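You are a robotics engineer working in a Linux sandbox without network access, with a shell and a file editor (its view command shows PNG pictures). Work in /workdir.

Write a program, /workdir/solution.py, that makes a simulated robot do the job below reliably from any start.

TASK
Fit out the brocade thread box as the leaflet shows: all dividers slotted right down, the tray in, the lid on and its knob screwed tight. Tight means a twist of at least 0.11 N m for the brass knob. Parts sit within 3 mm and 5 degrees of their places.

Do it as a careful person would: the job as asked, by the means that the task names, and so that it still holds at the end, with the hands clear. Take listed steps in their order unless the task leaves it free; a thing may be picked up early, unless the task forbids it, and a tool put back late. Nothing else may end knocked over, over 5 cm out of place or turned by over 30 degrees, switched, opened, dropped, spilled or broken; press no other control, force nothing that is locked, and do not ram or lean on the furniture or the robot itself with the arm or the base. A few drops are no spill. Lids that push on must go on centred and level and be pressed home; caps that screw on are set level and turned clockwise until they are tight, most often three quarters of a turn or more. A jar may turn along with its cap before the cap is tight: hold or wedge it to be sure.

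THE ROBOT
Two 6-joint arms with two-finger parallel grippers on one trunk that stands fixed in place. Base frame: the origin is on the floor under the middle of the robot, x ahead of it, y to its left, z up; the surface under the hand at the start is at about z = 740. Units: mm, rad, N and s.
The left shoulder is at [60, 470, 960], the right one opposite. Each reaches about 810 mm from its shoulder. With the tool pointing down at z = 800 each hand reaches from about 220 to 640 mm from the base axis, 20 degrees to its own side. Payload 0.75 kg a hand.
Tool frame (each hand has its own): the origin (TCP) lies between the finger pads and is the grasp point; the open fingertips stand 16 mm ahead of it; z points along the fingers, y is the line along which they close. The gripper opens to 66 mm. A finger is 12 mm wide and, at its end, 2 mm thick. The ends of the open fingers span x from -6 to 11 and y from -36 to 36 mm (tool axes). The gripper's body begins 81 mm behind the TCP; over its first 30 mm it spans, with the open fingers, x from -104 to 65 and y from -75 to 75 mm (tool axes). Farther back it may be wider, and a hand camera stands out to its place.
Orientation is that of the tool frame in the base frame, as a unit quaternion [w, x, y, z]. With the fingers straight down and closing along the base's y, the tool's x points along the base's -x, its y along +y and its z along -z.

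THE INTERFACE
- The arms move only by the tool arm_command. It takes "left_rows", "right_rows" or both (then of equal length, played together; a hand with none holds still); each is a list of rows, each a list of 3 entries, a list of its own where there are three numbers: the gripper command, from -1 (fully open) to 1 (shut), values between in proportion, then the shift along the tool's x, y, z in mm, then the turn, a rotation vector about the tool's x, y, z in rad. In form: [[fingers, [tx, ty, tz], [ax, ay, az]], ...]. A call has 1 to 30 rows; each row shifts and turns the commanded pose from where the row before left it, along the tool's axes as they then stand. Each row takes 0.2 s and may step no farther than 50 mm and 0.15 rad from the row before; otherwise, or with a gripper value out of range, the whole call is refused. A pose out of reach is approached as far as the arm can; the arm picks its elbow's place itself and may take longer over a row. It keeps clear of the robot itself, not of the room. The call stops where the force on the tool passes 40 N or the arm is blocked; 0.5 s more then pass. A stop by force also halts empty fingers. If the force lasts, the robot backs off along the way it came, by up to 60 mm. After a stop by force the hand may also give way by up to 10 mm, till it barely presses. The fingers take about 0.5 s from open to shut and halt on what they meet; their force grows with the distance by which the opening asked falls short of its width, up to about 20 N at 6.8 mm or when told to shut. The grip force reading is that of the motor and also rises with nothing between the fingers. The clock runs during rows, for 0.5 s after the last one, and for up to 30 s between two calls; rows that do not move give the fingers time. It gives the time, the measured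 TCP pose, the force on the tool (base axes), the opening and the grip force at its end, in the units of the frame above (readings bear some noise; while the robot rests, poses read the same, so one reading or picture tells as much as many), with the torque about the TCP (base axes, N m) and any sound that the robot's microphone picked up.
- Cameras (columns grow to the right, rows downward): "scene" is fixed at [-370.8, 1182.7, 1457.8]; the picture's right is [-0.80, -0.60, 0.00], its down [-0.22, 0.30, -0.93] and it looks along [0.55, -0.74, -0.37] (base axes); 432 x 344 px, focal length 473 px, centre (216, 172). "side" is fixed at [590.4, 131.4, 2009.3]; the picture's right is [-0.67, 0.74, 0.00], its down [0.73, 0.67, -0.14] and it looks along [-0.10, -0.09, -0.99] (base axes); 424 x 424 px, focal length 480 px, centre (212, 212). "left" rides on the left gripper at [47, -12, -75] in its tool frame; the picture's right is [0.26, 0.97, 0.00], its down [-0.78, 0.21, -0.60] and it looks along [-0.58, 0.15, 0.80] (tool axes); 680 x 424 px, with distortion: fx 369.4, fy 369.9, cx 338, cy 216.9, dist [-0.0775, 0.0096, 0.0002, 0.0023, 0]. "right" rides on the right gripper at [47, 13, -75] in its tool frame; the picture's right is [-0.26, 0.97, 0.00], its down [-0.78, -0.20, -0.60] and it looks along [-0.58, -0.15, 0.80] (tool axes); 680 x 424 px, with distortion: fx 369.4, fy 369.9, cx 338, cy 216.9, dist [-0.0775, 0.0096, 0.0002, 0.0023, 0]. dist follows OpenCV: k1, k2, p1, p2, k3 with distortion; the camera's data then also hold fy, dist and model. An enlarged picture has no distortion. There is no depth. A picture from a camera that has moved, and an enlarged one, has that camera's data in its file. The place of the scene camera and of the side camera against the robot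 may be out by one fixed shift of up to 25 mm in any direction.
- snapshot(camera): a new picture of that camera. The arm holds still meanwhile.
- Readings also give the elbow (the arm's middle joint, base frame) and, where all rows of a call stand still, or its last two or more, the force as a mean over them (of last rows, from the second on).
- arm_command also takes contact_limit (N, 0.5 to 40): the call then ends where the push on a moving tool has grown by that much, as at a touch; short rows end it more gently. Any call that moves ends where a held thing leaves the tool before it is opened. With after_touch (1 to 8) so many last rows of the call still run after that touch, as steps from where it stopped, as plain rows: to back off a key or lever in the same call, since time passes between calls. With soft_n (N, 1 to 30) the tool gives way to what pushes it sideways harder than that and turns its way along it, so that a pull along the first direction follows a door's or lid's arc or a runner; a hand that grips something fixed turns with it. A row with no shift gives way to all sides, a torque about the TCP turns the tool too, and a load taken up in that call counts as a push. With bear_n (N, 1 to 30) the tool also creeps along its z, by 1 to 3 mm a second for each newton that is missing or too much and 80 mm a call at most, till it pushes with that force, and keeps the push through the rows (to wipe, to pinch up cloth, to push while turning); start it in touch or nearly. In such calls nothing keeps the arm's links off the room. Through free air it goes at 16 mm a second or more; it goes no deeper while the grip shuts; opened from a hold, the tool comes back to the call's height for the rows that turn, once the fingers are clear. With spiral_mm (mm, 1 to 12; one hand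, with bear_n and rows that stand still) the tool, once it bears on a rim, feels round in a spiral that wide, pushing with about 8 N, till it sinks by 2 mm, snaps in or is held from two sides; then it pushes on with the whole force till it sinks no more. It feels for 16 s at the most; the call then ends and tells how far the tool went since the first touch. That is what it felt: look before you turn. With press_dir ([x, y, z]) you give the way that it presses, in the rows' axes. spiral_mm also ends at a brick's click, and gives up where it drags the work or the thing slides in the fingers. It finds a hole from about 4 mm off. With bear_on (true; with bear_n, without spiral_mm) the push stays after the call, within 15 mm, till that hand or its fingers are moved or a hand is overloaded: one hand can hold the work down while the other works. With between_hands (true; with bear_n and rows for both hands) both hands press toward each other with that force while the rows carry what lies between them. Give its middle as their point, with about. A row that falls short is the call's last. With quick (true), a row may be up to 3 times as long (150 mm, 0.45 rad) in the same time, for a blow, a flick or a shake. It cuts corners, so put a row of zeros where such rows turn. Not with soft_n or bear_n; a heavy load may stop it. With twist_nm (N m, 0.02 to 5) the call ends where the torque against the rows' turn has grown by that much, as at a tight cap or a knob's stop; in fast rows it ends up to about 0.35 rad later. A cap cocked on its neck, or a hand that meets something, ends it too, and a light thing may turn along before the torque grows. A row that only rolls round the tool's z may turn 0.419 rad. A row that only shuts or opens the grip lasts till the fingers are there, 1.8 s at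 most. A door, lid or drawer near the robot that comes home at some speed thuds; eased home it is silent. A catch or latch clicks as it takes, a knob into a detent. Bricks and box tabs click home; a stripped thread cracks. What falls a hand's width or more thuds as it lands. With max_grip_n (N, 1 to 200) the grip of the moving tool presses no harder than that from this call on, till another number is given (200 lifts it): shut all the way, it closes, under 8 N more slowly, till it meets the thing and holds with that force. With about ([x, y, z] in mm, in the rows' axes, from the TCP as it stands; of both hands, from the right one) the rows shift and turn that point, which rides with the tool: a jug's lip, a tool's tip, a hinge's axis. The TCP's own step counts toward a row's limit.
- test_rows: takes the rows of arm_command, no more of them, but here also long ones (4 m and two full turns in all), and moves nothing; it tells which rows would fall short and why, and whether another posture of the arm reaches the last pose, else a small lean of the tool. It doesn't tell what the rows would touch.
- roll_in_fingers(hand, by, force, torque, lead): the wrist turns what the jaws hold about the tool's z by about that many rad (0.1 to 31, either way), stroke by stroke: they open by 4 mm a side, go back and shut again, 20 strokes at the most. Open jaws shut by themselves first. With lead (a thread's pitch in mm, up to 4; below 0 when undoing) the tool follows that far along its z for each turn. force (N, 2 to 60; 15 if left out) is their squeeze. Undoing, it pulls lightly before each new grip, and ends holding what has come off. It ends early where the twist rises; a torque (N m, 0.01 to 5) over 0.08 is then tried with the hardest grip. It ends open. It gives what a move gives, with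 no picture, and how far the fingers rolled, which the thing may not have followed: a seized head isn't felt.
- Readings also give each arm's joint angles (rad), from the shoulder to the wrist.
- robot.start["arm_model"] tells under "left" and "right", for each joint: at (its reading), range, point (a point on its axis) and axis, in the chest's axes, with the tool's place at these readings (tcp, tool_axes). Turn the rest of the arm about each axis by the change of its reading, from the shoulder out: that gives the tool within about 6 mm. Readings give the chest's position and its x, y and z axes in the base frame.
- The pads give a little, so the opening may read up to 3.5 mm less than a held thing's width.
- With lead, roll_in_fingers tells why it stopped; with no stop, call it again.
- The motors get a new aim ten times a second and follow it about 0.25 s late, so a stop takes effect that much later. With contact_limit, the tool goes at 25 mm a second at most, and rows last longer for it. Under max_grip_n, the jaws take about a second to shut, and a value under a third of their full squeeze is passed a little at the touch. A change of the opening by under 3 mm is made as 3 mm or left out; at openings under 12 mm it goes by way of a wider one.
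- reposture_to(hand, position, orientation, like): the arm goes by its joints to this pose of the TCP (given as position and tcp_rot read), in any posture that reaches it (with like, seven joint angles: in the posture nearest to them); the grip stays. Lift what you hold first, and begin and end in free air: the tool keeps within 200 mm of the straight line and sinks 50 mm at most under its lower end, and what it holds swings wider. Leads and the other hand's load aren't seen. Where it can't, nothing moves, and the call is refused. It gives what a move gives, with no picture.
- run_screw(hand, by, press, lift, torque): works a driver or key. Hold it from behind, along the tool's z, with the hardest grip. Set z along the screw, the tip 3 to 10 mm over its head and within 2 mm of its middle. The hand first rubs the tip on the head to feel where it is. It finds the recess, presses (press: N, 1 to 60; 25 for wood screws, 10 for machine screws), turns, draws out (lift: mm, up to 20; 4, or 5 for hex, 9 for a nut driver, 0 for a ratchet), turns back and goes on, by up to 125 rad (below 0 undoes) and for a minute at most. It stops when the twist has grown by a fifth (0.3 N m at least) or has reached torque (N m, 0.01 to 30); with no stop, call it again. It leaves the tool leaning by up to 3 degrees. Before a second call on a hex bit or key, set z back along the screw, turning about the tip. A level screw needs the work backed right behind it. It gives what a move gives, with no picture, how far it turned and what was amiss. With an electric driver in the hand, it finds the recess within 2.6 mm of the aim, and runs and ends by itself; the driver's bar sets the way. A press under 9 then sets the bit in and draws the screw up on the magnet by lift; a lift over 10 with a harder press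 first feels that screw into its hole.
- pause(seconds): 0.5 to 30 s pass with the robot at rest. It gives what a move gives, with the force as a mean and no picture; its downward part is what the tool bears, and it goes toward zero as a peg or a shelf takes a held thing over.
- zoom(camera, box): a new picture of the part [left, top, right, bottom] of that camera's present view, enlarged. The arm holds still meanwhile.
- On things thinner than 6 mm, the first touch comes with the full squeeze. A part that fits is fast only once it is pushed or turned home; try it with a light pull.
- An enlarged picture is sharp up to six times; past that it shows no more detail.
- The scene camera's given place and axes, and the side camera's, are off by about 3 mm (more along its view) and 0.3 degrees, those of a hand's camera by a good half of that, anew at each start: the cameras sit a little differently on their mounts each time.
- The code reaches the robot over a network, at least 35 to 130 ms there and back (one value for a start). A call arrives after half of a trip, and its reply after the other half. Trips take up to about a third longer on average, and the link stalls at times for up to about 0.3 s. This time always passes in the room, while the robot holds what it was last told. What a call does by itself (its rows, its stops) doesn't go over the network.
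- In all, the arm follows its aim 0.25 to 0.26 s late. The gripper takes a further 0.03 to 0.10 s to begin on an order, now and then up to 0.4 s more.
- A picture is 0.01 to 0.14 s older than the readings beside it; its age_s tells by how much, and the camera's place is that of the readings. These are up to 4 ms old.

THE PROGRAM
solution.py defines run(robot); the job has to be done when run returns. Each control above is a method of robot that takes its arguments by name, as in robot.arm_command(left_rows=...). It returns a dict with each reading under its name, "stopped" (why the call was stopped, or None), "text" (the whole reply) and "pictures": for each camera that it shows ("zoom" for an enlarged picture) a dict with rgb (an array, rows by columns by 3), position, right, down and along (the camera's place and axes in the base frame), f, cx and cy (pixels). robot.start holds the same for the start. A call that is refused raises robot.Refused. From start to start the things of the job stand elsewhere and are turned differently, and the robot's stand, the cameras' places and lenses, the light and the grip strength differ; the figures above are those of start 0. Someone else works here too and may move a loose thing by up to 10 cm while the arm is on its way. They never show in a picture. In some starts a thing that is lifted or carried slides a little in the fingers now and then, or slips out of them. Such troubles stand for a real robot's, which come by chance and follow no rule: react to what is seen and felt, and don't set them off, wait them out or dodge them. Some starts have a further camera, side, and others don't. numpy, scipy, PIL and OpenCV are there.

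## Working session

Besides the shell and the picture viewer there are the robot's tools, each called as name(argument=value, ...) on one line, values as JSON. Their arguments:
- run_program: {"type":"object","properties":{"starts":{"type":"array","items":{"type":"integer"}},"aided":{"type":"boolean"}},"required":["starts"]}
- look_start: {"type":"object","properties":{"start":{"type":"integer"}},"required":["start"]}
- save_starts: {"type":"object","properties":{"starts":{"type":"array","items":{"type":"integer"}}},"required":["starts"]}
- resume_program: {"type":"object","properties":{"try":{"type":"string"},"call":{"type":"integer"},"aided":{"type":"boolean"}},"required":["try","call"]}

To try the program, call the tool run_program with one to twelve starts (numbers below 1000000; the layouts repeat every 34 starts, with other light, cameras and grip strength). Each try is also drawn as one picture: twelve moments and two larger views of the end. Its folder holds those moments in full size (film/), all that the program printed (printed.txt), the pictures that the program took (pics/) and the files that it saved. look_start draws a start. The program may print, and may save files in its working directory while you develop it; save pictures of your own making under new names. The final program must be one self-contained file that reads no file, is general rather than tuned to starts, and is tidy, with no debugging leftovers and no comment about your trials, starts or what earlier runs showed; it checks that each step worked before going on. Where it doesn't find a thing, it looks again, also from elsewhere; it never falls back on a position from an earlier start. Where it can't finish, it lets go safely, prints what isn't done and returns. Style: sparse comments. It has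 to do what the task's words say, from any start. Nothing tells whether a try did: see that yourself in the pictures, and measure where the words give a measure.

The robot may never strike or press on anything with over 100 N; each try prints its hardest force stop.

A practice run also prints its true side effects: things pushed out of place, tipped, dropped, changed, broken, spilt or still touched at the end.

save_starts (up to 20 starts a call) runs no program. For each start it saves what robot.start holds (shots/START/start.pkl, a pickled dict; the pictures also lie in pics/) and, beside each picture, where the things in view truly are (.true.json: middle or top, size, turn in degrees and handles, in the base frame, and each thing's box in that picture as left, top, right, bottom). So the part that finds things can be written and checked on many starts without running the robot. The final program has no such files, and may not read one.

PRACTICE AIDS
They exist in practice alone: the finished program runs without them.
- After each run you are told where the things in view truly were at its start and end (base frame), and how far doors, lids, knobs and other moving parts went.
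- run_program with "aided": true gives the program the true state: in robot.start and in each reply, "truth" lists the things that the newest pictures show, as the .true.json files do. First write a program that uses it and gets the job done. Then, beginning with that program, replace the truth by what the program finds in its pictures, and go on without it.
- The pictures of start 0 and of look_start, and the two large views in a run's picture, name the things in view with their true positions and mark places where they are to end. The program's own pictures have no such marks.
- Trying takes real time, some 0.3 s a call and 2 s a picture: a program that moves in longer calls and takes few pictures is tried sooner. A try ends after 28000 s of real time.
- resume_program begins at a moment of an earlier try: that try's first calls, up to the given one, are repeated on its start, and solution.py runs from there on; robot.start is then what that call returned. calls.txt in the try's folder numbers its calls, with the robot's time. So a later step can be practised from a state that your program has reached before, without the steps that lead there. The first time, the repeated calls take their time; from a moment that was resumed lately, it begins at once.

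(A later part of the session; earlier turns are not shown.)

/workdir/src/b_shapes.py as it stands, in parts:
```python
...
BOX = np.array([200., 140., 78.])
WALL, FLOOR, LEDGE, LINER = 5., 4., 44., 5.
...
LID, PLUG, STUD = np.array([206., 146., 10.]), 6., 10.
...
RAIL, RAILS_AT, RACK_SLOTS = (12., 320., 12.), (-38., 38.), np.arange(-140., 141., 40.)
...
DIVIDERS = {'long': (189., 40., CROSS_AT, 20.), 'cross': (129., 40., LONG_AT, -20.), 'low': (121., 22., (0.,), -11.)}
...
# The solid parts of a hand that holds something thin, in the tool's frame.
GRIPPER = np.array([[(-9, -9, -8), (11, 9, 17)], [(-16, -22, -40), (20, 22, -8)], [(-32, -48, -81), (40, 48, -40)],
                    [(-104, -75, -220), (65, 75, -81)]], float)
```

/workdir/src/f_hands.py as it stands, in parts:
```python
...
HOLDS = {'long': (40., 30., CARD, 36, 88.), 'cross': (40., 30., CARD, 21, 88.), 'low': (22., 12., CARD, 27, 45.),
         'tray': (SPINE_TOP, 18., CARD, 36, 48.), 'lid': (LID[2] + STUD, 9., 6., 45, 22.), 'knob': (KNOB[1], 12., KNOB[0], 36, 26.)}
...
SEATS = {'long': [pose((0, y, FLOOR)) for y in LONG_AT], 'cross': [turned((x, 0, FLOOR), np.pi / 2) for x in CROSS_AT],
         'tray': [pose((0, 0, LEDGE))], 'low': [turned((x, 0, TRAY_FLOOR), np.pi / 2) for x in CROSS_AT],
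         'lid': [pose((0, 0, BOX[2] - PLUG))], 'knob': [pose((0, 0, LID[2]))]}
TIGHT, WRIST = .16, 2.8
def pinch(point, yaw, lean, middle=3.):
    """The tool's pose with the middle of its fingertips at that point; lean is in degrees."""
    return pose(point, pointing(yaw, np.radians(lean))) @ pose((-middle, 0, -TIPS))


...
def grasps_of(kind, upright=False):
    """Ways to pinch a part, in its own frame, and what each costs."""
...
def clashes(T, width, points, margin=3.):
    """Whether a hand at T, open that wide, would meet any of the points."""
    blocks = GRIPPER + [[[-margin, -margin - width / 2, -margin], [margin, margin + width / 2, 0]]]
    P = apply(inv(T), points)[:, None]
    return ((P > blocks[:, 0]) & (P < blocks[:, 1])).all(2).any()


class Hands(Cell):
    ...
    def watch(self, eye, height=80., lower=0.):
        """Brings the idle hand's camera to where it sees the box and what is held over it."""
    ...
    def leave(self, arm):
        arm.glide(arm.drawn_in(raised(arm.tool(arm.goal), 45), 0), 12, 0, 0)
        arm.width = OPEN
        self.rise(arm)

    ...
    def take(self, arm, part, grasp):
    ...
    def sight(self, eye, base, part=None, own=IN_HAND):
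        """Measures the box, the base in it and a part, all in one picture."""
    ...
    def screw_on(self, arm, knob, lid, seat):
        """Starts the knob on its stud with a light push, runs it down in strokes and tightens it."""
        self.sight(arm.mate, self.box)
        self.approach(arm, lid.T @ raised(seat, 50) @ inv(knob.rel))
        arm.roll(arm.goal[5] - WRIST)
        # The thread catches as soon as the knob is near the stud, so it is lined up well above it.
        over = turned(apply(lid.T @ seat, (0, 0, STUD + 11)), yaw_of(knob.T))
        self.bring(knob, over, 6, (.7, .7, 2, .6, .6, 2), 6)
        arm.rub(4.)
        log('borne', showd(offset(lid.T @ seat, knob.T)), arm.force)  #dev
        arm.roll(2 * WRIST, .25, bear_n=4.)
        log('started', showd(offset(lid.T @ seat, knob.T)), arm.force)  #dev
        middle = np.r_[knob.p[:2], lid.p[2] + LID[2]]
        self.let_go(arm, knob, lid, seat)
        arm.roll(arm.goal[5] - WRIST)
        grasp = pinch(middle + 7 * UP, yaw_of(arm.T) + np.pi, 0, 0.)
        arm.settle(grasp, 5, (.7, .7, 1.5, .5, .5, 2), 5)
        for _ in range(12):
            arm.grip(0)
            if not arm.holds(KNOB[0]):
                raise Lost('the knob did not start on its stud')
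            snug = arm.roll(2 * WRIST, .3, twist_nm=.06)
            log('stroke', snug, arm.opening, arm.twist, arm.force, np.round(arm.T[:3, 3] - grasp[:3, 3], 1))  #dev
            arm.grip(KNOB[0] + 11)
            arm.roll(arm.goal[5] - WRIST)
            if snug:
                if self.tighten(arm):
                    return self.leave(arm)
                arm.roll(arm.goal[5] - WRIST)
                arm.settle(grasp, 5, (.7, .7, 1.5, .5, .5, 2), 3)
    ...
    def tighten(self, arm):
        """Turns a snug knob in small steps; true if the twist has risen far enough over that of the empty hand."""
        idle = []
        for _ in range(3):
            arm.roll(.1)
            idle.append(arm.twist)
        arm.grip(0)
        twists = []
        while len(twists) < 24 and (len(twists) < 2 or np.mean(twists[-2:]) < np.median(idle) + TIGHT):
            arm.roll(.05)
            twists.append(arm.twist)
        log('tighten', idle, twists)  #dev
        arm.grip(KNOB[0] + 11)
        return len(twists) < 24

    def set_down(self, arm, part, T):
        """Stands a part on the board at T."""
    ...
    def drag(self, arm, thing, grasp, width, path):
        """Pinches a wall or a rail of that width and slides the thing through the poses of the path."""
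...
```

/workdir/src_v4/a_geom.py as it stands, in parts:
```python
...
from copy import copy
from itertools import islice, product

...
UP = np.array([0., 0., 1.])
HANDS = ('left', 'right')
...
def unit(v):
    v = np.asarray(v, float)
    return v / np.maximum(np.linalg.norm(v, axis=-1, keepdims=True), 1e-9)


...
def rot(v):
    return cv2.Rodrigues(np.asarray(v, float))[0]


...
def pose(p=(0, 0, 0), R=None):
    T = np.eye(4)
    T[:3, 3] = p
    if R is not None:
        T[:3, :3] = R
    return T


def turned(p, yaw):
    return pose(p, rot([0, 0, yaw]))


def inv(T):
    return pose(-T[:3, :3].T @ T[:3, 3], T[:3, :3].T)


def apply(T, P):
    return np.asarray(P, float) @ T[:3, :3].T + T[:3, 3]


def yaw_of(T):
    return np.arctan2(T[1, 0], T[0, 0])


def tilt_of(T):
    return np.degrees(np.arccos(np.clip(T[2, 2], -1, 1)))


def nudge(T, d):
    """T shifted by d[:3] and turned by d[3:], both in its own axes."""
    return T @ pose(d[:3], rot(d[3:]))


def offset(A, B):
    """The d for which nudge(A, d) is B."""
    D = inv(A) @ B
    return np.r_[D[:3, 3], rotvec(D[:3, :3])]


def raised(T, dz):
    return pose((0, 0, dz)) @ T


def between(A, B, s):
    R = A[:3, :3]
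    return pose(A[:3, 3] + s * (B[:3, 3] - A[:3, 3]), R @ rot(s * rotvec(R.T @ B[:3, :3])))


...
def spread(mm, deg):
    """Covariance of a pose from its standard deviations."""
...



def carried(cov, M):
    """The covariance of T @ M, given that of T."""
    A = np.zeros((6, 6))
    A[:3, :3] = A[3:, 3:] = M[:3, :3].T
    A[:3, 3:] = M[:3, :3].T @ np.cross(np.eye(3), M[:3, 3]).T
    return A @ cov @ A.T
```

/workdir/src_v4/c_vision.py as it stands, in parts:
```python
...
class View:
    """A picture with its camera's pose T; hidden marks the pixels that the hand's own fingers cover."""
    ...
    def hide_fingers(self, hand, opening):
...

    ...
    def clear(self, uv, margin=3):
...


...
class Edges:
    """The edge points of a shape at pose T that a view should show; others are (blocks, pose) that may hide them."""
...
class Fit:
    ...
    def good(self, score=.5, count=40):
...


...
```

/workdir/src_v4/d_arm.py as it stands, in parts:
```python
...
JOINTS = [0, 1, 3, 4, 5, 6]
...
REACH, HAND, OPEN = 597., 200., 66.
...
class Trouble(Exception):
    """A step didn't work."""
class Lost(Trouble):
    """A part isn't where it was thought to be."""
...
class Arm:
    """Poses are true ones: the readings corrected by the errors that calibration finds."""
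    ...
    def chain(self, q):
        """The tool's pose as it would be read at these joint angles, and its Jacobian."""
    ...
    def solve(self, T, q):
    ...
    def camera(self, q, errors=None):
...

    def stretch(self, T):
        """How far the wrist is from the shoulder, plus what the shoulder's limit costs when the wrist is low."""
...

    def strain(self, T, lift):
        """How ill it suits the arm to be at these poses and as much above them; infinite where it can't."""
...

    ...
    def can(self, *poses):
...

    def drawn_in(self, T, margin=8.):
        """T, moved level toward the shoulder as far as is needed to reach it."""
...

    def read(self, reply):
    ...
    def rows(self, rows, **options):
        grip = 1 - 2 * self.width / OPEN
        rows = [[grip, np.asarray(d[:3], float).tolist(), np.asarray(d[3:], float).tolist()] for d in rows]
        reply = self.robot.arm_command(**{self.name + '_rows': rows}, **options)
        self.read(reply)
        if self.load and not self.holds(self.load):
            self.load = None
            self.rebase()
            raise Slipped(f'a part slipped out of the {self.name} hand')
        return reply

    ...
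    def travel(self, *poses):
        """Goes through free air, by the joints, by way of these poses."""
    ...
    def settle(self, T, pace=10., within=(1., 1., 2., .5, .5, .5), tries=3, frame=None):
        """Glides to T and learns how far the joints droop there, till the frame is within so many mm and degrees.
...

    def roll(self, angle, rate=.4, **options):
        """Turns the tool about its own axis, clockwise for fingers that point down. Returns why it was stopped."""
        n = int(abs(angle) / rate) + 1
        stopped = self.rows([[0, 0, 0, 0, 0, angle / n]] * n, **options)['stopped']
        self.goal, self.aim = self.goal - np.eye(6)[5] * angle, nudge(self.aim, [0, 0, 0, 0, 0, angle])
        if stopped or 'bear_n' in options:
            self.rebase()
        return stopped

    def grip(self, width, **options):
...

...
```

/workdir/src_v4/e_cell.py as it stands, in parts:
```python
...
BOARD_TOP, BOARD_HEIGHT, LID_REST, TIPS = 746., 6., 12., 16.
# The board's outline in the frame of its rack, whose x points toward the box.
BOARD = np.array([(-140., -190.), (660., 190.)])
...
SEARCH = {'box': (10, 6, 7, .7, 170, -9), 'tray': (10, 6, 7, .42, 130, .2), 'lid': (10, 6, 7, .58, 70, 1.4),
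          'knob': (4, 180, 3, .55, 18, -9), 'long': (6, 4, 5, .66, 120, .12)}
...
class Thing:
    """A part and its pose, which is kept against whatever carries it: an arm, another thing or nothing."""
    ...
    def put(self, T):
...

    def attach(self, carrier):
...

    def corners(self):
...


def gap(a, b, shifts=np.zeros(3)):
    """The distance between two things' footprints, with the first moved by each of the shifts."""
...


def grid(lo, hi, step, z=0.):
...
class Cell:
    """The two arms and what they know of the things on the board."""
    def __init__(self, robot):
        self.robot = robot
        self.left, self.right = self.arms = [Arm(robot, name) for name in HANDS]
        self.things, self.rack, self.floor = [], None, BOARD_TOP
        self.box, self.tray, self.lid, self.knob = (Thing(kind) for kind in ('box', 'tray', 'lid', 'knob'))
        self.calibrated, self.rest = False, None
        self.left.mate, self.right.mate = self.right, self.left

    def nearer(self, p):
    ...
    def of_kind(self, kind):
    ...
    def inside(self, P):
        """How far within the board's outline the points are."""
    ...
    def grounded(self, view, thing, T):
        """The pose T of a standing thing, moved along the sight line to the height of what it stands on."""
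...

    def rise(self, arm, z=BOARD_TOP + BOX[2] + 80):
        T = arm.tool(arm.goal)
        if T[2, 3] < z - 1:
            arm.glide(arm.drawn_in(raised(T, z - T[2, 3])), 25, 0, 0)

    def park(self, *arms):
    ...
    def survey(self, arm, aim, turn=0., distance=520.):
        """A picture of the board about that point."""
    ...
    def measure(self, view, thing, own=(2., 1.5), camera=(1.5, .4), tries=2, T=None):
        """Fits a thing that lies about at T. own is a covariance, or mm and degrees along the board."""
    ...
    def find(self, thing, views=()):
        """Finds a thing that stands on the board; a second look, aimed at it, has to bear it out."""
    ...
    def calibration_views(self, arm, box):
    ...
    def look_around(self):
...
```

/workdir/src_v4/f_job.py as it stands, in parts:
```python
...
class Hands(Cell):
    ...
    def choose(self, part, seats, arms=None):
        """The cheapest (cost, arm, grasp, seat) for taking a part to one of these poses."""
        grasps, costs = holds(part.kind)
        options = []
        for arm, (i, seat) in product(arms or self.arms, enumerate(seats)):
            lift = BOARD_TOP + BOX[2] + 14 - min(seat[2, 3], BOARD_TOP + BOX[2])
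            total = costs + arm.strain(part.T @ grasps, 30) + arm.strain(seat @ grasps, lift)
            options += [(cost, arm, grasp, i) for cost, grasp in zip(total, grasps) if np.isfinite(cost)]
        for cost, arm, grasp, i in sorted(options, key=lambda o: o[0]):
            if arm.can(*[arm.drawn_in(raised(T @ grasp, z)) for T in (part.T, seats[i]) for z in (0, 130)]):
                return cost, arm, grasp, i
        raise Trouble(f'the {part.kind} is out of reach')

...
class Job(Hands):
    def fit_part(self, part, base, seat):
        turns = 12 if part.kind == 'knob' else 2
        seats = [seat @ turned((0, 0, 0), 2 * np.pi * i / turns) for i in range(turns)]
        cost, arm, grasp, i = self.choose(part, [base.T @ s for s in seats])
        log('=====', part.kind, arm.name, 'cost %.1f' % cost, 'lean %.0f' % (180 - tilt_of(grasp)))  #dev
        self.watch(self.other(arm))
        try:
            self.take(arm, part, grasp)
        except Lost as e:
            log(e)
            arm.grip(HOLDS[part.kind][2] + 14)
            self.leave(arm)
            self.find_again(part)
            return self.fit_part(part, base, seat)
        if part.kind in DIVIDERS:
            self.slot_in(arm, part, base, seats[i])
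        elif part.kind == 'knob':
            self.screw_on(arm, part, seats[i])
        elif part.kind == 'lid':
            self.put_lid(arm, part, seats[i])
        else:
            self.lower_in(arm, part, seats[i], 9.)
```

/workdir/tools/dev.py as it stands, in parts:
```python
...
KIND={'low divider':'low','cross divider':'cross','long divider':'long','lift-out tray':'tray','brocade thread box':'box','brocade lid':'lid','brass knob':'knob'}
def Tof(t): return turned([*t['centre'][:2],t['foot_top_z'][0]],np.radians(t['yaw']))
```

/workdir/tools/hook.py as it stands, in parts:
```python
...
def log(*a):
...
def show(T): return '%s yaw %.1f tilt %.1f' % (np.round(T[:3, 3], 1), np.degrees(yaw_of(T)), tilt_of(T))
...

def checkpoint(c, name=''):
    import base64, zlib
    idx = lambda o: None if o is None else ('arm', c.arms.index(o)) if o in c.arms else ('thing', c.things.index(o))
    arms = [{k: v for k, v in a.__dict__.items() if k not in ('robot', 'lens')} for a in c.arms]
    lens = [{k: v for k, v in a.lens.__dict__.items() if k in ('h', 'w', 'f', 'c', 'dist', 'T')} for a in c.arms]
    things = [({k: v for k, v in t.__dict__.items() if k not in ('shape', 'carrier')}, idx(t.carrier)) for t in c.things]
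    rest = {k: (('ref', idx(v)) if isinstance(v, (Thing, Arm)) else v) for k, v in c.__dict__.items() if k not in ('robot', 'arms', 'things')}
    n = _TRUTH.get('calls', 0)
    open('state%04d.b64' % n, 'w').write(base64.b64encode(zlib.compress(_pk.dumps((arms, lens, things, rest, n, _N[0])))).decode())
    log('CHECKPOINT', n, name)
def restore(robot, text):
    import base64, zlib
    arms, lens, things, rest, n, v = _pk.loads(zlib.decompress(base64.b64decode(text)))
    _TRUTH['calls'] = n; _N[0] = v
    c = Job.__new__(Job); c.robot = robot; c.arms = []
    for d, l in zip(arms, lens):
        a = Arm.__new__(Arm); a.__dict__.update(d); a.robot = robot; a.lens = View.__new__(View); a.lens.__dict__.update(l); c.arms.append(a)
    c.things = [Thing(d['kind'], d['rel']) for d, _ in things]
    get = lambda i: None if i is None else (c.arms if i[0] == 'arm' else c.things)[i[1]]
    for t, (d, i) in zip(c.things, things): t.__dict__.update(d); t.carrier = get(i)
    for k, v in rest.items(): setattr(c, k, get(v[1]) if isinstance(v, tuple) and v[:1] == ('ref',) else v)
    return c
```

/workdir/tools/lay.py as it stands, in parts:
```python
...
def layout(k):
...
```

```bash
cd /workdir && python3 - <<'E'
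import re
def sub(f,a,b,n=1):
    s=open(f).read(); assert a in s,(f,a); open(f,'w').write(s.replace(a,b,n))
sub('src/a_geom.py','from itertools import','from functools import cache\nfrom itertools import')
sub('src/a_geom.py','''def turned(p, yaw):''','''def shifted(T, shifts):
    poses = np.tile(T, (len(shifts), 1, 1))
    poses[:, :3, 3] += shifts
    return poses


def about(point, turn):
    return pose(point, rot(turn)) @ pose(-np.asarray(point, float))


def turned(p, yaw):''')
sub('src/a_geom.py','** 2)\n\n\n\ndef carried','** 2)\n\n\ndef carried')
sub('src/b_shapes.py','''[(-32, -48, -81), (40, 48, -40)],
                    [(-104''','''[(-22, -35, -60), (24, 35, -40)],
                    [(-28, -45, -81), (30, 45, -60)], [(-104''')
sub('src/d_arm.py','''    def roll(self, angle, rate=.4, **options):''','''    def roll(self, angle, rate=.4, sink=0., **options):''')
sub('src/d_arm.py','[[0, 0, 0, 0, 0, angle / n]] * n','[[0, 0, sink / n, 0, 0, angle / n]] * n')
sub('src/d_arm.py','nudge(self.aim, [0, 0, 0, 0, 0, angle])','nudge(self.aim, [0, 0, sink, 0, 0, angle])')
sub('src/e_cell.py',"def rise(self, arm, z=BOARD_TOP + BOX[2] + 80):","def rise(self, arm, z=CLEAR):")
sub('src/e_cell.py',"# The board's outline","CLEAR = BOARD_TOP + BOX[2] + 80\n# The board's outline")
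sub('src/e_cell.py',"self.calibrated, self.rest = False, None","self.calibrated, self.rest, self.watched = False, None, None")
sub('src/f_hands.py','''            snug = arm.roll(2 * WRIST, .3, twist_nm=.06)''','''            snug = arm.roll(2 * WRIST, .3, 3., twist_nm=.06)''')
sub('src/f_hands.py','''            arm.roll(arm.goal[5] - WRIST)
            if snug:
                if self.tighten(arm):
                    return self.leave(arm)
                arm.roll(arm.goal[5] - WRIST)
                arm.settle(grasp, 5, (.7, .7, 1.5, .5, .5, 2), 3)
''','''            arm.roll(arm.goal[5] - WRIST, sink=-3.)
            if snug:
                arm.settle(grasp, 5, (.7, .7, 1.5, .5, .5, 2))
                if self.tighten(arm):
                    return self.leave(arm)
                arm.roll(arm.goal[5] - WRIST, sink=-4.)
''')
sub('src/f_hands.py','''            arm.roll(.05)
''','''            arm.roll(.05, sink=0. if twists else 4.)
''')
E
cat > src/g_job.py <<'E'


# ---------------------------------------------------------------- the job

# The near end of the rack's outer rail, by which the board is drawn, and the radius at which its friction acts.
STUB, DRAG_RADIUS = np.array([RAILS_AT[0], -153., 2.]), 235.
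# The room that the hands need between the box and other things.
ROOM = {'long': 22., 'cross': 22., 'low': 22., 'tray': 12., 'lid': 12., 'knob': 25., 'rack': 10.}


def turns_of(kind, seat):
    n = 8 if kind == 'knob' else 2
    return np.array([seat @ turned((0, 0, 0), 2 * np.pi * i / n) for i in range(n)])


class Job(Hands):
    """Brings the work within reach and fits the parts."""

    def __init__(self, robot):
        super().__init__(robot)
        self.parts, self.drawn = [], []

    def base_of(self, part):
        return {'low': self.tray, 'knob': self.lid}.get(part.kind, self.box)

    def seats_in_box(self, part):
        """The poses that a part may have in the finished box."""
        base, seat = self.base_of(part), SEATS[part.kind][self.of_kind(part.kind).index(part)]
        return turns_of(part.kind, seat if base is self.box else SEATS[base.kind][0] @ seat)

    def efforts(self, kind, starts, ends, upright=False):
        """What it costs to take a part from a start to one of the ends, by [start,] arm, end and grasp."""
        grasps, costs = grasps_of(kind, upright)
        return np.stack([costs + arm.strain(starts[..., None, None, :, :] @ grasps, 30)
                         + arm.strain(ends[..., None, :, :] @ grasps, HOLDS[kind][4]) for arm in self.arms], -3)

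    def choose(self, part, ends, upright=False):
        """The best arm, grasp and end for taking a part to one of the ends, or None."""
        costs, grasps = self.efforts(part.kind, part.T, ends, upright), grasps_of(part.kind, upright)[0]
        points = np.vstack([apply(t.T, t.shape.points) for t in self.things if t is not part])
        for index in np.argsort(costs, axis=None)[:np.isfinite(costs).sum()]:
            a, end, g = np.unravel_index(index, costs.shape)
            arm, T, U = self.arms[a], part.T @ grasps[g], ends[end] @ grasps[g]
            if not clashes(T, HOLDS[part.kind][2] + 14, points) and arm.can(T, U, *[arm.drawn_in(raised(V, 130)) for V in (T, U)]):
                log('=====', part.kind, arm.name, 'cost %.1f' % costs[a, end, g], 'lean %.0f' % (180 - tilt_of(grasps[g])))  #dev
                return arm, grasps[g], end
        return None

    def board_path(self, shift):
        """The poses that the rack goes through when its stub is drawn by that shift."""
        path, n = [self.rack.T], int(np.linalg.norm(shift) / 40) + 1
        for _ in range(n):
            stub = apply(path[-1], STUB)
            r = stub - apply(path[-1], np.r_[BOARD.mean(0), STUB[2]])
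            turn = np.cross(r, shift / n) / (DRAG_RADIUS ** 2 + r @ r)
            path.append(pose(shift / n) @ about(stub, turn) @ path[-1])
        return path

    def pick_cost(self, M):
        """How ill the parts would lie for the arms after a displacement M."""
        total = 0
        for part in self.parts:
            grasps, costs = grasps_of(part.kind)
            total += min((costs + arm.strain(M @ part.T @ grasps, 30)).min() for arm in self.arms)
        return total

    def draw_board(self):
        """Draws the board nearer if the parts on it are too far out."""
        options = [(self.pick_cost(np.eye(4)) - 25, [])]
        for shift in grid((-160, -40), (-15, 101), 20):
            path = self.board_path(shift)
            options.append((self.pick_cost(path[-1] @ inv(path[0])) + np.linalg.norm(shift) / 4, path))
        cost, path = min(options, key=lambda o: o[0])
        log('draw', cost, options[0][0], path and show(path[-1] @ inv(path[0])), path and apply(path[-1], STUB) - apply(path[0], STUB))  #dev
        if path:
            self.drawn += path
            self.move_board(path[1:])
            T = self.box.rel
            self.locate(self.box)
            self.rack.put(self.box.T @ inv(T))
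            self.box.rel = T
        return bool(path)

    def move_board(self, path):
        grasp = pinch(STUB, np.pi / 2, 15)
        arm = self.nearer(self.rack.p)
        self.park(arm.mate)
        view = self.survey(arm, apply(self.rack.T, (0, -80, 0)), 0, 330)
        found = self.measure(view, self.rack, (3., 1.), (1., .3))
        if found.good(.45, 40):
            grasp = inv(self.rack.T) @ self.grounded(view, self.rack, found.T) @ grasp
        self.drag(arm, self.rack, grasp, RAIL[0], path)

    def locate(self, thing):
        """Measures a standing thing that has been moved."""
        view = self.survey(self.nearer(thing.p), thing.p, 0, 400)
        found = self.measure(view, thing, (8., 4.), tries=4)
        if found.good(*SEARCH[thing.kind][3:5]):
            thing.put(self.grounded(view, thing, found.T))
        else:
            self.find(thing, [view])

    def fitting_costs(self, places):
        """What it costs to fit all parts with the box at each of these places."""
        total = np.zeros(len(places))
        for part in self.parts:
            open_ = np.isfinite(total)
            ends, upright = places[open_, None] @ self.seats_in_box(part), part is self.knob
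            costs = self.efforts(part.kind, part.T, ends, upright).min((1, 2, 3))
            if part is self.knob:
                grasps = grasps_of('knob', True)[0]
                costs = np.min([costs] + [arm.strain(ends[:, :1] @ grasps, 30).min(1) + 30 for arm in self.arms], 0)
            total[open_] += costs
        return total

    def box_place(self):
        """The best place to slide the box to, or None if it should stay."""
        box = self.box
        options = [(self.fitting_costs(box.T[None])[0] - 20, None)]
        for turn in np.radians([-24, -12, 0, 12, 24]):
            shifts = grid((-260, -200), (60, 200), 12)
            shifts = shifts[self.inside(box.p + shifts) > 45]
            free, knob_free = np.ones((2, len(shifts)), bool)
            for share in (.25, .5, .75, 1):
                ghost = Thing('box', box.T @ turned((0, 0, 0), turn * share))
                for thing in self.things:
                    if thing is not box:
                        mask = knob_free if thing is self.knob else free
                        mask &= gap(ghost, thing, share * shifts) > (ROOM[thing.kind] if share == 1 else 6)
            places = shifted(ghost.T, shifts[free])
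            costs = self.fitting_costs(places) + 20 * ~knob_free[free] + np.linalg.norm(shifts[free], axis=1) / 25
            options += zip(costs + abs(turn) * 12 + np.maximum(70 - self.inside(places[:, :3, 3]), 0) / 4, places)
        for cost, T in sorted(options, key=lambda o: o[0]):
            log('box place', cost, options[0][0], None if T is None else show(T))  #dev
            if not np.isfinite(cost):
                break
            if T is None or self.wall_hold(T):
                return T
        raise Trouble('there is no place for the box from which all parts are within reach')

    def wall_hold(self, to):
        """The best arm and grasp on a wall for sliding the box to that pose, or None."""
        way, options = unit(offset(self.box.T, to)[:3]), []
        for yaw, side, shift, lean in product(np.arange(4) * np.pi / 2, (1, -1), (0, -20, -40), (10, 22, 34)):
            along, out = rot([0, 0, yaw]).T[:2]
            point = side * out * (BOX - WALL) / 2 + shift * along + (BOX[2] - 18) * UP
            grasp = pinch(point, yaw, lean)
            for arm in self.arms:
                cost = arm.strain(np.array([self.box.T, to]) @ grasp, 26).sum() + abs(np.cross(point, way)[2]) + lean / 2
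                options += [(cost, arm, grasp)] if np.isfinite(cost) else []
        options.sort(key=lambda o: o[0])
        return next(((arm, grasp) for _, arm, grasp in options if arm.can(self.box.T @ grasp, to @ grasp)), None)

    def slide_box(self):
        """Slides the box to where both arms reach it, if it isn't there."""
        to = self.box_place()
        if to is None:
            return False
        ghosts = [Thing('box', between(self.box.T, to, s)) for s in np.linspace(0, 1, 7)]
        if min(gap(ghost, self.knob) for ghost in ghosts) < 6 or gap(ghosts[-1], self.knob) < ROOM['knob']:
            self.retry(self.knob, lambda: self.set_aside(self.knob, to, ghosts))
        arm, grasp = self.wall_hold(to)
        self.park(arm.mate)
        self.drag(arm, self.box, grasp, WALL, [to])
        self.locate(self.box)
        return True

    def set_aside(self, part, box_at, ghosts=()):
        """Moves a part to a free spot on the board, if possible one from which it can be fitted."""
        spots = grid((200, -600), (820, 560), 15, self.floor)
        spots = spots[self.inside(spots) > (20 if part is self.knob else 45)]
        others = [t for t in self.things if t is not part and not t.done] + [self.rest, *ghosts]
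        options = []
        for turn in np.arange(8) * np.pi / 4:
            ghost = Thing(part.kind, turned((0, 0, 0), turn))
            room = np.min([gap(ghost, t, spots) - (20 if t.kind == 'box' else 0) for t in others], 0)
            places = shifted(ghost.T, spots[room > 12])
            later = self.efforts(part.kind, places, box_at @ self.seats_in_box(part), part is self.knob).min((1, 2, 3))
            costs = self.efforts(part.kind, part.T, places).min((0, 2)) + np.minimum(later, 100)
            options += zip(costs + np.maximum(45 - room[room > 12], 0) / 2, places)
        for cost, T in sorted(options, key=lambda o: o[0])[:40]:
            way = self.choose(part, T[None])
            if way:
                log('aside', cost, show(T))  #dev
                self.park(way[0].mate)
                self.take(way[0], part, way[1])
                self.set_down(way[0], part, T)
                return True
        raise Trouble(f'the {part.kind} is out of reach')

    def retry(self, part, attempt):
        """Repeats an attempt till it works, and looks for the part again whenever it was lost."""
        for _ in range(6):
            try:
                if attempt():
                    return
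            except Lost as lost:
                log('LOST', lost)  #dev
                self.recover(part)
        raise Trouble(f'the {part.kind} could not be fitted')

    def recover(self, part):
        if part.carrier is not self.rack:
            part.attach(self.rack)
        for arm in self.arms:
            if arm.T[2, 3] < CLEAR - 20:
                arm.grip(HOLDS[part.kind][2] + 14)
                self.leave(arm)
            arm.width = OPEN
        part.resting = True
        if part.kind in DIVIDERS:
            view = self.survey(self.nearer(part.p), part.p, 0, 380)
            found = self.measure(view, part, (6., 3.), tries=4)
            if not found.good(.55, 40):
                raise Trouble(f'a {part.kind} divider is lost')
            part.put(self.grounded(view, part, found.T))
        else:
            self.find(part)

    def fit_part(self, part):
        base = self.base_of(part)
        taken = [t.p for t in self.of_kind(part.kind) if t.done]
        free = [s for s in SEATS[part.kind] if all(np.linalg.norm(apply(base.T, s[:3, 3]) - p) > 15 for p in taken)]
        # The seats farthest from the watching hand come first, so that no divider hides the next.
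        seats = turns_of(part.kind, max(free, key=lambda s: np.linalg.norm(apply(base.T, s[:3, 3]) - self.nearer(part.p).mate.shoulder)))
        way = self.choose(part, base.T @ seats, part is self.knob)
        if way is None:
            if part.kind in DIVIDERS or part is self.lid:
                raise Trouble(f'the {part.kind} is out of reach')
            return not self.set_aside(part, self.box.T)
        arm, grasp, i = way
        self.take(arm, part, grasp)
        self.watch(arm.mate)
        place = {'tray': self.lower_in, 'lid': self.put_lid, 'knob': self.screw_on}.get(part.kind, self.slot_in)
        place(arm, part, base, seats[i])
        part.done = self.lid_seated(arm) if part in (self.lid, self.knob) else self.seated(arm, part, seats[i])
        return part.done

    def seated(self, arm, part, seat):
        """Looks whether a divider or the tray is right down: with the other hand's camera and, in doubt, with its own."""
        for eye in (arm.mate, arm):
            if eye is arm:
                self.survey(arm, self.box.p, 0, 330)
            part.rel = seat
            seen = self.sight(eye, part.carrier, part, spread([1, 1, 4], [1, 1, 2]))
            miss = np.abs(apply(inv(seat) @ part.rel, part.shape.corners) - part.shape.corners).max(0)
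            log('SEATED?', part.kind, seen, miss)  #dev
            if seen and miss.max() < 3:
                part.rel = seat
                return True
        if not seen:
            raise Lost(f'the {part.kind} is not in its seat')
        return False

    def lid_seated(self, arm):
        lid, seat = self.lid, self.lid.rel
        self.park(arm)
        heights = []
        for eye in (arm.mate, arm):
            self.watch(eye, 50, 18)
            lid.rel = seat
            if self.sight(eye, self.box, lid, spread([1, 1, 3], [1.5, 1.5, .5])):
                heights.append(apply(lid.rel, lid.shape.corners[1::2])[:, 2].max() - BOX[2] - LID[2] + PLUG)
            log('LID?', heights)  #dev
            if heights and np.mean(heights) < (2.5 if eye is not arm else 4.3):
                lid.rel = seat
                return True
        return False

    def work(self):
        self.look_around()
        self.parts = [t for kind in SEATS for t in self.of_kind(kind)]
        checkpoint(self, 'looked')  #dev
        self.arrange()

    def arrange(self):
        self.draw_board()
        for _ in range(3):
            if not self.slide_box():
                break
        self.finish()

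    def finish(self):
        for part in self.parts:
            if not part.done:
                checkpoint(self, part.kind)  #dev
                self.retry(part, lambda: self.fit_part(part))
        checkpoint(self, 'end')  #dev
        if self.drawn:
            self.move_board(self.drawn[-2::-1])
        self.park(*self.arms)
E
python3 - <<'E'
s=open('/workdir/tools/hook.py').read()
i=s.index('def checkpoint')
s=s[:i]+'''def checkpoint(c, name=''):
    import base64, zlib
    objs = c.arms + c.things + ([c.rest] if c.rest else [])
    def enc(v):
        if isinstance(v, (Thing, Arm)): return ('ref', [i for i, o in enumerate(objs) if o is v][0])
        if isinstance(v, list): return [enc(x) for x in v]
        if isinstance(v, View): return ('view', {k: x for k, x in v.__dict__.items() if k in ('h', 'w', 'f', 'c', 'dist', 'T')})
        return v
    dump = [{k: enc(v) for k, v in o.__dict__.items() if k not in ('robot', 'shape')} for o in objs + [c]]
    n = _TRUTH.get('calls', 0)
    open('state%04d.b64' % n, 'w').write(base64.b64encode(zlib.compress(_pk.dumps((dump, n, _N[0])))).decode())
    log('CHECKPOINT', n, name)
def restore(robot, text):
    import base64, zlib
    dump, n, v = _pk.loads(zlib.decompress(base64.b64decode(text)))
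    _TRUTH['calls'] = n; _N[0] = v
    objs = [Arm.__new__(Arm), Arm.__new__(Arm)] + [Thing(d['kind']) for d in dump[2:-1]] + [Job(robot) if 0 else Job.__new__(Job)]
    def dec(v):
        if isinstance(v, list): return [dec(x) for x in v]
        if isinstance(v, tuple) and len(v) == 2 and isinstance(v[0], str):
            if v[0] == 'ref': return objs[v[1]]
            w = View.__new__(View); w.__dict__.update(v[1]); return w
        return v
    for o, d in zip(objs, dump): o.__dict__.update({k: dec(v) for k, v in d.items()})
    for o in objs[:2] + objs[-1:]: o.robot = robot
    return objs[-1]
'''
open('/workdir/tools/hook.py','w').write(s)
E
python3 -c "
import pickle;d=pickle.load(open('/workdir/shots/0/start.pkl','rb'));print(d.keys());print(d['arm_model']['left']['range'])"; python3 -c "
import sys;sys.path.append('/workdir/tools');from lay import layout
for t in layout(0): print(t['name'],t['centre'],t['yaw'],t['size'] if 'size' in t else '',t['foot_top_z'])"
```

```text
dict_keys(['stopped', 'text', 't', 'left_position', 'left_tcp_rot', 'left_force', 'left_ft_torque', 'left_opening', 'left_grip_force', 'left_joint angles', 'left_elbow', 'right_position', 'right_tcp_rot', 'right_force', 'right_ft_torque', 'right_opening', 'right_grip_force', 'right_joint angles', 'right_elbow', 'chest position', 'chest axes', 'pictures', 'arm_model'])
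[[-3.05433, 3.05433], [-1.81514, 1.22173], [0.0, 0.0], [0.03491, 3.10669], [-3.05433, 3.05433], [-1.8326, 2.19911], [-3.05433, 3.05433]]
low divider [365.0, 200.0, 757.0] -90.0 [121.0, 3.0, 22.0] [746.0, 768.0]
cross divider [405.0, 200.0, 766.0] -90.0 [129.0, 3.0, 40.0] [746.0, 786.0]
low divider [445.0, 200.0, 757.0] -90.0 [121.0, 3.0, 22.0] [746.0, 768.0]
cross divider [485.0, 200.0, 766.0] -90.0 [129.0, 3.0, 40.0] [746.0, 786.0]
long divider [525.0, 200.0, 766.0] -90.0 [189.0, 3.0, 40.0] [746.0, 786.0]
low divider [565.0, 200.0, 757.0] -90.0 [121.0, 3.0, 22.0] [746.0, 768.0]
cross divider [605.0, 200.0, 766.0] -90.0 [129.0, 3.0, 40.0] [746.0, 786.0]
long divider [645.0, 200.0, 766.0] -90.0 [189.0, 3.0, 40.0] [746.0, 786.0]
lift-out tray [394.0, -393.0, 759.0] -68.0 [188.0, 128.0, 26.0] [746.0, 772.0]
brocade lid [595.0, -320.0, 768.0] -92.0 [206.0, 146.0, 20.0] [758.0, 778.0]
brass knob [336.0, -106.0, 755.0] -170.0 [26.0, 26.0, 18.0] [746.0, 764.0]
brocade thread box [525.0, -60.0, 785.0] -90.0 [200.0, 140.0, 78.0] [746.0, 824.0]
cartonnage board [505.0, -60.0, 749.0] -90.0 [800.0, 380.0, 18.0] [740.0, 758.0]
```

```bash
cd /workdir && cat > tools/mock.py <<'E'
# kinematic dry run: perfect world, checks reach, joint limits and clashes
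exec(open('/workdir/tools/dev.py').read())
sys.path.append('/workdir/tools'); from lay import layout
import inspect, traceback
VERB=os.environ.get('V'); notes={}; info=[]
def log(*a):
    if VERB and a[0].strip() in VERB.split(','): print('  ',*a)
    if a[0]=='=====': info.append('%s:%s%s/%s'%(a[1][:2],a[2][0].upper(),a[3].split()[1].split('.')[0],a[4].split()[1]))
    if a[0]=='draw' and len(a[4]): info.append('DRAW%s'%np.round(a[4][:2]).astype(int))
    if a[0]=='aside': info.append('ASIDE')
    if a[0]=='dragged': info.append('->'+a[1])
def show(T): return '%d,%d,%d'%(T[0,3],T[1,3],np.degrees(yaw_of(T)))
def showd(d): return ''
def checkpoint(*a): pass
def where():
    return '<'.join([f.function for f in inspect.stack(0)[2:12] if f.function not in ('arm_command','rows','follow','glide','settle','bring','<lambda>','retry','finish','arrange','<module>','one','fit_part')][:3])
def note(what,v=0):
    k=what+' @'+where(); notes[k]=max(notes.get(k,0),round(float(v)))
class Fake:
    Refused=RuntimeError
    def __init__(s,start):
        s.start=start; s.kin={n:Arm(s,n) for n in HANDS}; s.open={n:66. for n in HANDS}; s.tw=0; s.calls=0; s.pics=0; s.nrows=0; s.job=None
    def reply(s):
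        r={'stopped':None}
        for n,k in s.kin.items():
            T=k.chain(k.q)[0]; x,y,z,w=Rotation.from_matrix(T[:3,:3]).as_quat(); q=np.zeros(7); q[JOINTS]=k.q
            r.update({n+'_tcp_rot':[w,x,y,z],n+'_position':T[:3,3],n+'_joint angles':q,n+'_opening':s.open[n],n+'_force':[0,0,0],n+'_ft_torque':[0,0,s.tw]})
        return r
    def pause(s,seconds): s.calls+=1; return s.reply()
    def arm_command(s,**k):
        s.calls+=1; n='left' if 'left_rows' in k else 'right'; a=s.kin[n]; rows=k[n+'_rows']; assert 1<=len(rows)<=30
        s.nrows+=len(rows); T=a.chain(a.q)[0]; arm=s.job.arms[HANDS.index(n)]
        fn=[f.function for f in inspect.stack(0)[1:5]]
        if rows[0][0]<1: s.open[n]=arm.width
        elif 'grip' in fn:
            caller=inspect.stack(0)[fn.index('grip')+2]; L=caller.frame.f_locals
            s.open[n]={'slot_in':0,'screw_on':25,'tighten':25}.get(caller.function,L.get('width'))
        if 'tighten' in fn: s.tw=s.tw+.03 if rows[0][0]==1 else 0
        for i,(g,t,r) in enumerate(rows):
            assert np.linalg.norm(t)<=50 and np.linalg.norm(r)<=(.419 if not(r[0] or r[1]) else .15),(t,r)
            T=nudge(T,np.r_[t,r]); q=a.solve(T,a.q)
            if q is None: note('unreachable'); continue
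            over=np.maximum(a.limits[:,0]-q,q-a.limits[:,1])
            if over.max()>0: note('limit%d'%over.argmax(),over.max()*1000)
            a.q=q
            if i%2==0 and np.linalg.norm(t)>3: s.clash(n,arm,T)
        if 'bear_n' in k and 'rub' in fn:
            part=[t for t in s.job.things if t.carrier is arm][0]; z=(T@part.rel)[2,3]
            to={'set_down':746,'put_lid':818.5,'screw_on':834}[fn[fn.index('rub')+1]]
            a.q=a.solve(raised(T,to-z),a.q)
        r=s.reply()
        if 'twist_nm' in k: r['stopped']='snug'
        return r
    def clash(s,n,arm,T):
        held=[t for t in s.job.things if t.carrier is arm]
        for t in s.job.things+([s.job.rest] if s.job.rest else []):
            if t.carrier in s.job.arms or np.linalg.norm(t.p-T[:3,3])>330 or (t is s.job.rest and not s.job.lid.done): continue
            P=apply(t.T,t.shape.points)
            blocks=GRIPPER[1:]+[[[0,-s.open[n]/2,0],[0,s.open[n]/2,0]]]; blocks[-1]=GRIPPER[-1]
            Q=apply(inv(T),P)[:,None]; d=np.minimum(Q-blocks[:,0],blocks[:,1]-Q).min(2)
            if d.max()>0: note('hand%d-%s'%(d.max(0).argmax()+1,t.kind),d.max())
            if 'travel' in where():
                for h in held:
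                    if gap(t,Thing(h.kind,T@h.rel))<5:
                        c=apply(T@h.rel,h.shape.corners)[:,2].min()-P[:,2].max()
                        if c<15: note('load-%s'%t.kind,15-c)
                if np.linalg.norm((P-T[:3,3])[:,:2],axis=1).min()<45 and T[2,3]-16-P[:,2].max()<10: note('tips-%s'%t.kind,10-(T[2,3]-16-P[:,2].max()))
        o=s.kin[HANDS[1-HANDS.index(n)]]; U=o.chain(o.q)[0]
        A,B=(apply(X,[(0,0,0),(0,0,-60),(0,0,-120),(0,0,-200)]) for X in (T,U)); rad=np.array([40,70,100,60])
        d=(np.linalg.norm(A[:,None]-B,axis=2)-rad[:,None]-rad).min()
        if d<20: note('hands',20-d)
def look(self,points=None):
    v=copy(self.lens); v.T=self.camera(self.q); v.q=self.q; v.other=self.mate.T; v.hidden=np.zeros_like(v.hidden); v.hide_fingers(self.name,self.opening)
    self.robot.pics+=1; self.robot.calls+=1; return v
Arm.look=look; Arm.find_mount=lambda s,v:None
def measure(self,view,thing,own=None,camera=None,tries=2,T=None):
    hiding=[(t.shape.blocks,t.T) for t in self.things if t is not thing]+[(GRIPPER,view.other)]
    n=len(Edges(view,thing.shape,thing.T,hiding).uv)
    if n<{'knob':14,'box':60}.get(thing.kind,40) and 'take' != where().split('<')[0]: note('few-'+thing.kind,100-n)
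    return Fit(thing.T,np.eye(6)*1e-6,.9,max(n,200),n)
Cell.measure=measure
def look_around(self):
    L=layout(self.robot.k); board=[t for t in L if 'board' in t['name']][0]; b=np.array(board['centre'])
    things=[(KIND[t['name']],Tof(t)) for t in L if t['name'] in KIND]
    self.rack=Thing('rack',turned((b[0],b[1]+260,746),-np.pi/2))
    self.box.put(turned((b[0]+20,b[1],746),-np.pi/2)); self.things=[self.box,self.rack]
    for k,T in things:
        if k in ('tray','lid','knob'): getattr(self,k).put(T); self.things.append(getattr(self,k))
    for y,k in zip(RACK_SLOTS,'low cross low cross long low cross long'.split()): self.things.append(Thing(k,self.rack.T@pose((0,y,0)),self.rack))
    if os.environ.get('LOOK'):
        for arm in self.arms:
            for aim in OVERVIEWS[arm.name][::-1]: self.survey(arm,aim)
        for arm in self.arms:
            self.park(arm.mate); vs=list(self.calibration_views(arm,self.box)); info.append('cal%d'%len(vs))
            for T in vs: arm.travel(T)
        for t in (self.tray,self.lid,self.knob): self.survey(self.nearer(t.p),t.p,0,300 if t is self.knob else 450)
    for t in (self.box,self.tray,self.lid,self.knob): t.attach(self.rack)
    self.rest=copy(self.lid); self.calibrated=True
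    if os.environ.get('MOVE'):
        rng=np.random.default_rng(self.robot.k+int(os.environ['MOVE']))
        for t in (self.tray,self.knob):
            for _ in range(100):
                d=np.r_[rng.uniform(-100,100,2),0]
                if np.linalg.norm(d)<100 and self.inside(t.p+d)>15 and all(gap(t,o,d)>8 for o in self.things if o is not t): t.put(pose(d)@t.T); break
Cell.look_around=look_around
def one(k):
    notes.clear(); info.clear()
    r=Fake(pickle.load(open(f'/workdir/shots/{k}/start.pkl','rb'))); r.k=k
    j=r.job=Job(r); t0=time.time()
    try: j.work()
    except Exception as e:
        info.append('FAIL %r '%e+'<'.join(f.name for f in traceback.extract_tb(e.__traceback__)[::-1][:5]))
        if not isinstance(e,Trouble): traceback.print_exc()
    print(k,' '.join(info),'| %dc %dp %dr %.0fs'%(r.calls,r.pics,r.nrows,time.time()-t0),flush=True)
    for a,b in notes.items(): print('      ',a,b)
for k in map(int,sys.argv[1:]): one(k)
E
time OMP_NUM_THREADS=1 python3 tools/mock.py 28 2
```

```text
28 ->407,45,-101 lo:L8/9 lo:L7/9 cr:L6/9 cr:L6/9 cr:L8/12 tr:R11/21 lo:L6/9 lo:L6/9 lo:L7/12 li:R7/18 kn:L4/0 | 329c 54p 2313r 7s
       hand1-box @clash<drag<slide_box 7
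       hand1-long @clash<take 11
       hand1-cross @clash<take 12
       few-cross @measure<sight<slot_in 62
       hand1-tray @clash<take 2
       few-box @measure<sight<lid_seated 47
       tips-box @clash<travel<approach 30
       tips-lid @clash<travel<approach 34
       hands @clash<travel<watch 21
       hands @clash<watch 24
       few-box @measure<sight<screw_on 59
       hands @clash<travel<approach 18
2 DRAW[-120    0] FAIL Trouble('a pose is beyond the reach of the left arm') line<glide<drag<move_board<draw_board | 9c 1p 62r 0s
real	0m7.355s
user	0m7.104s
sys	0m0.156s
```

```bash
cd /workdir && cat > /tmp/j1.py <<'E'
exec(open('/workdir/tools/dev.py').read())
class R: start=pickle.load(open('/workdir/shots/2/start.pkl','rb'))
a=Arm(R,'left')
for p in ((452,388),(400,388),(332,388),(300,388),(332,300),(280,250),(250,188)):
  for lean in (15,0):
    T=pinch((*p,748),.15,lean); q=a.solve(T,np.array([0,.4,1.2,0,1.3,0]))
    print(p,lean,q,a.stretch(T).round(),a.can(T))
E
python3 /tmp/j1.py
```

```text
(452, 388) 15 [ 0.26  0.44  2.1  -0.29  0.37  0.66] 355.0 True
(452, 388) 0 [0.2  0.53 1.88 0.   0.73 0.35] 405.0 True
(400, 388) 15 [ 0.3   0.35  2.3  -0.42  0.28  0.84] 305.0 False
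(400, 388) 0 [0.23 0.43 2.1  0.   0.62 0.38] 354.0 True
(332, 388) 15 [ 0.39  0.24  2.53 -0.76  0.19  1.27] 241.0 False
(332, 388) 0 [0.29 0.3  2.35 0.   0.49 0.44] 289.0 True
(300, 388) 15 [ 0.45  0.19  2.64 -1.01  0.17  1.58] 211.0 False
(300, 388) 0 [0.32 0.25 2.46 0.   0.43 0.47] 258.0 True
(332, 300) 15 [ 0.68  0.32  2.37 -0.62  0.34  1.4 ] 286.0 True
(332, 300) 0 [0.55 0.37 2.21 0.   0.56 0.7 ] 325.0 True
(280, 250) 15 [ 0.94  0.32  2.37 -0.62  0.4   1.66] 286.0 True
(280, 250) 0 [0.78 0.35 2.25 0.   0.54 0.93] 315.0 True
(250, 188) 15 [ 1.13  0.39  2.22 -0.52  0.52  1.73] 324.0 True
(250, 188) 0 [0.97 0.41 2.14 0.   0.59 1.12] 343.0 True
```

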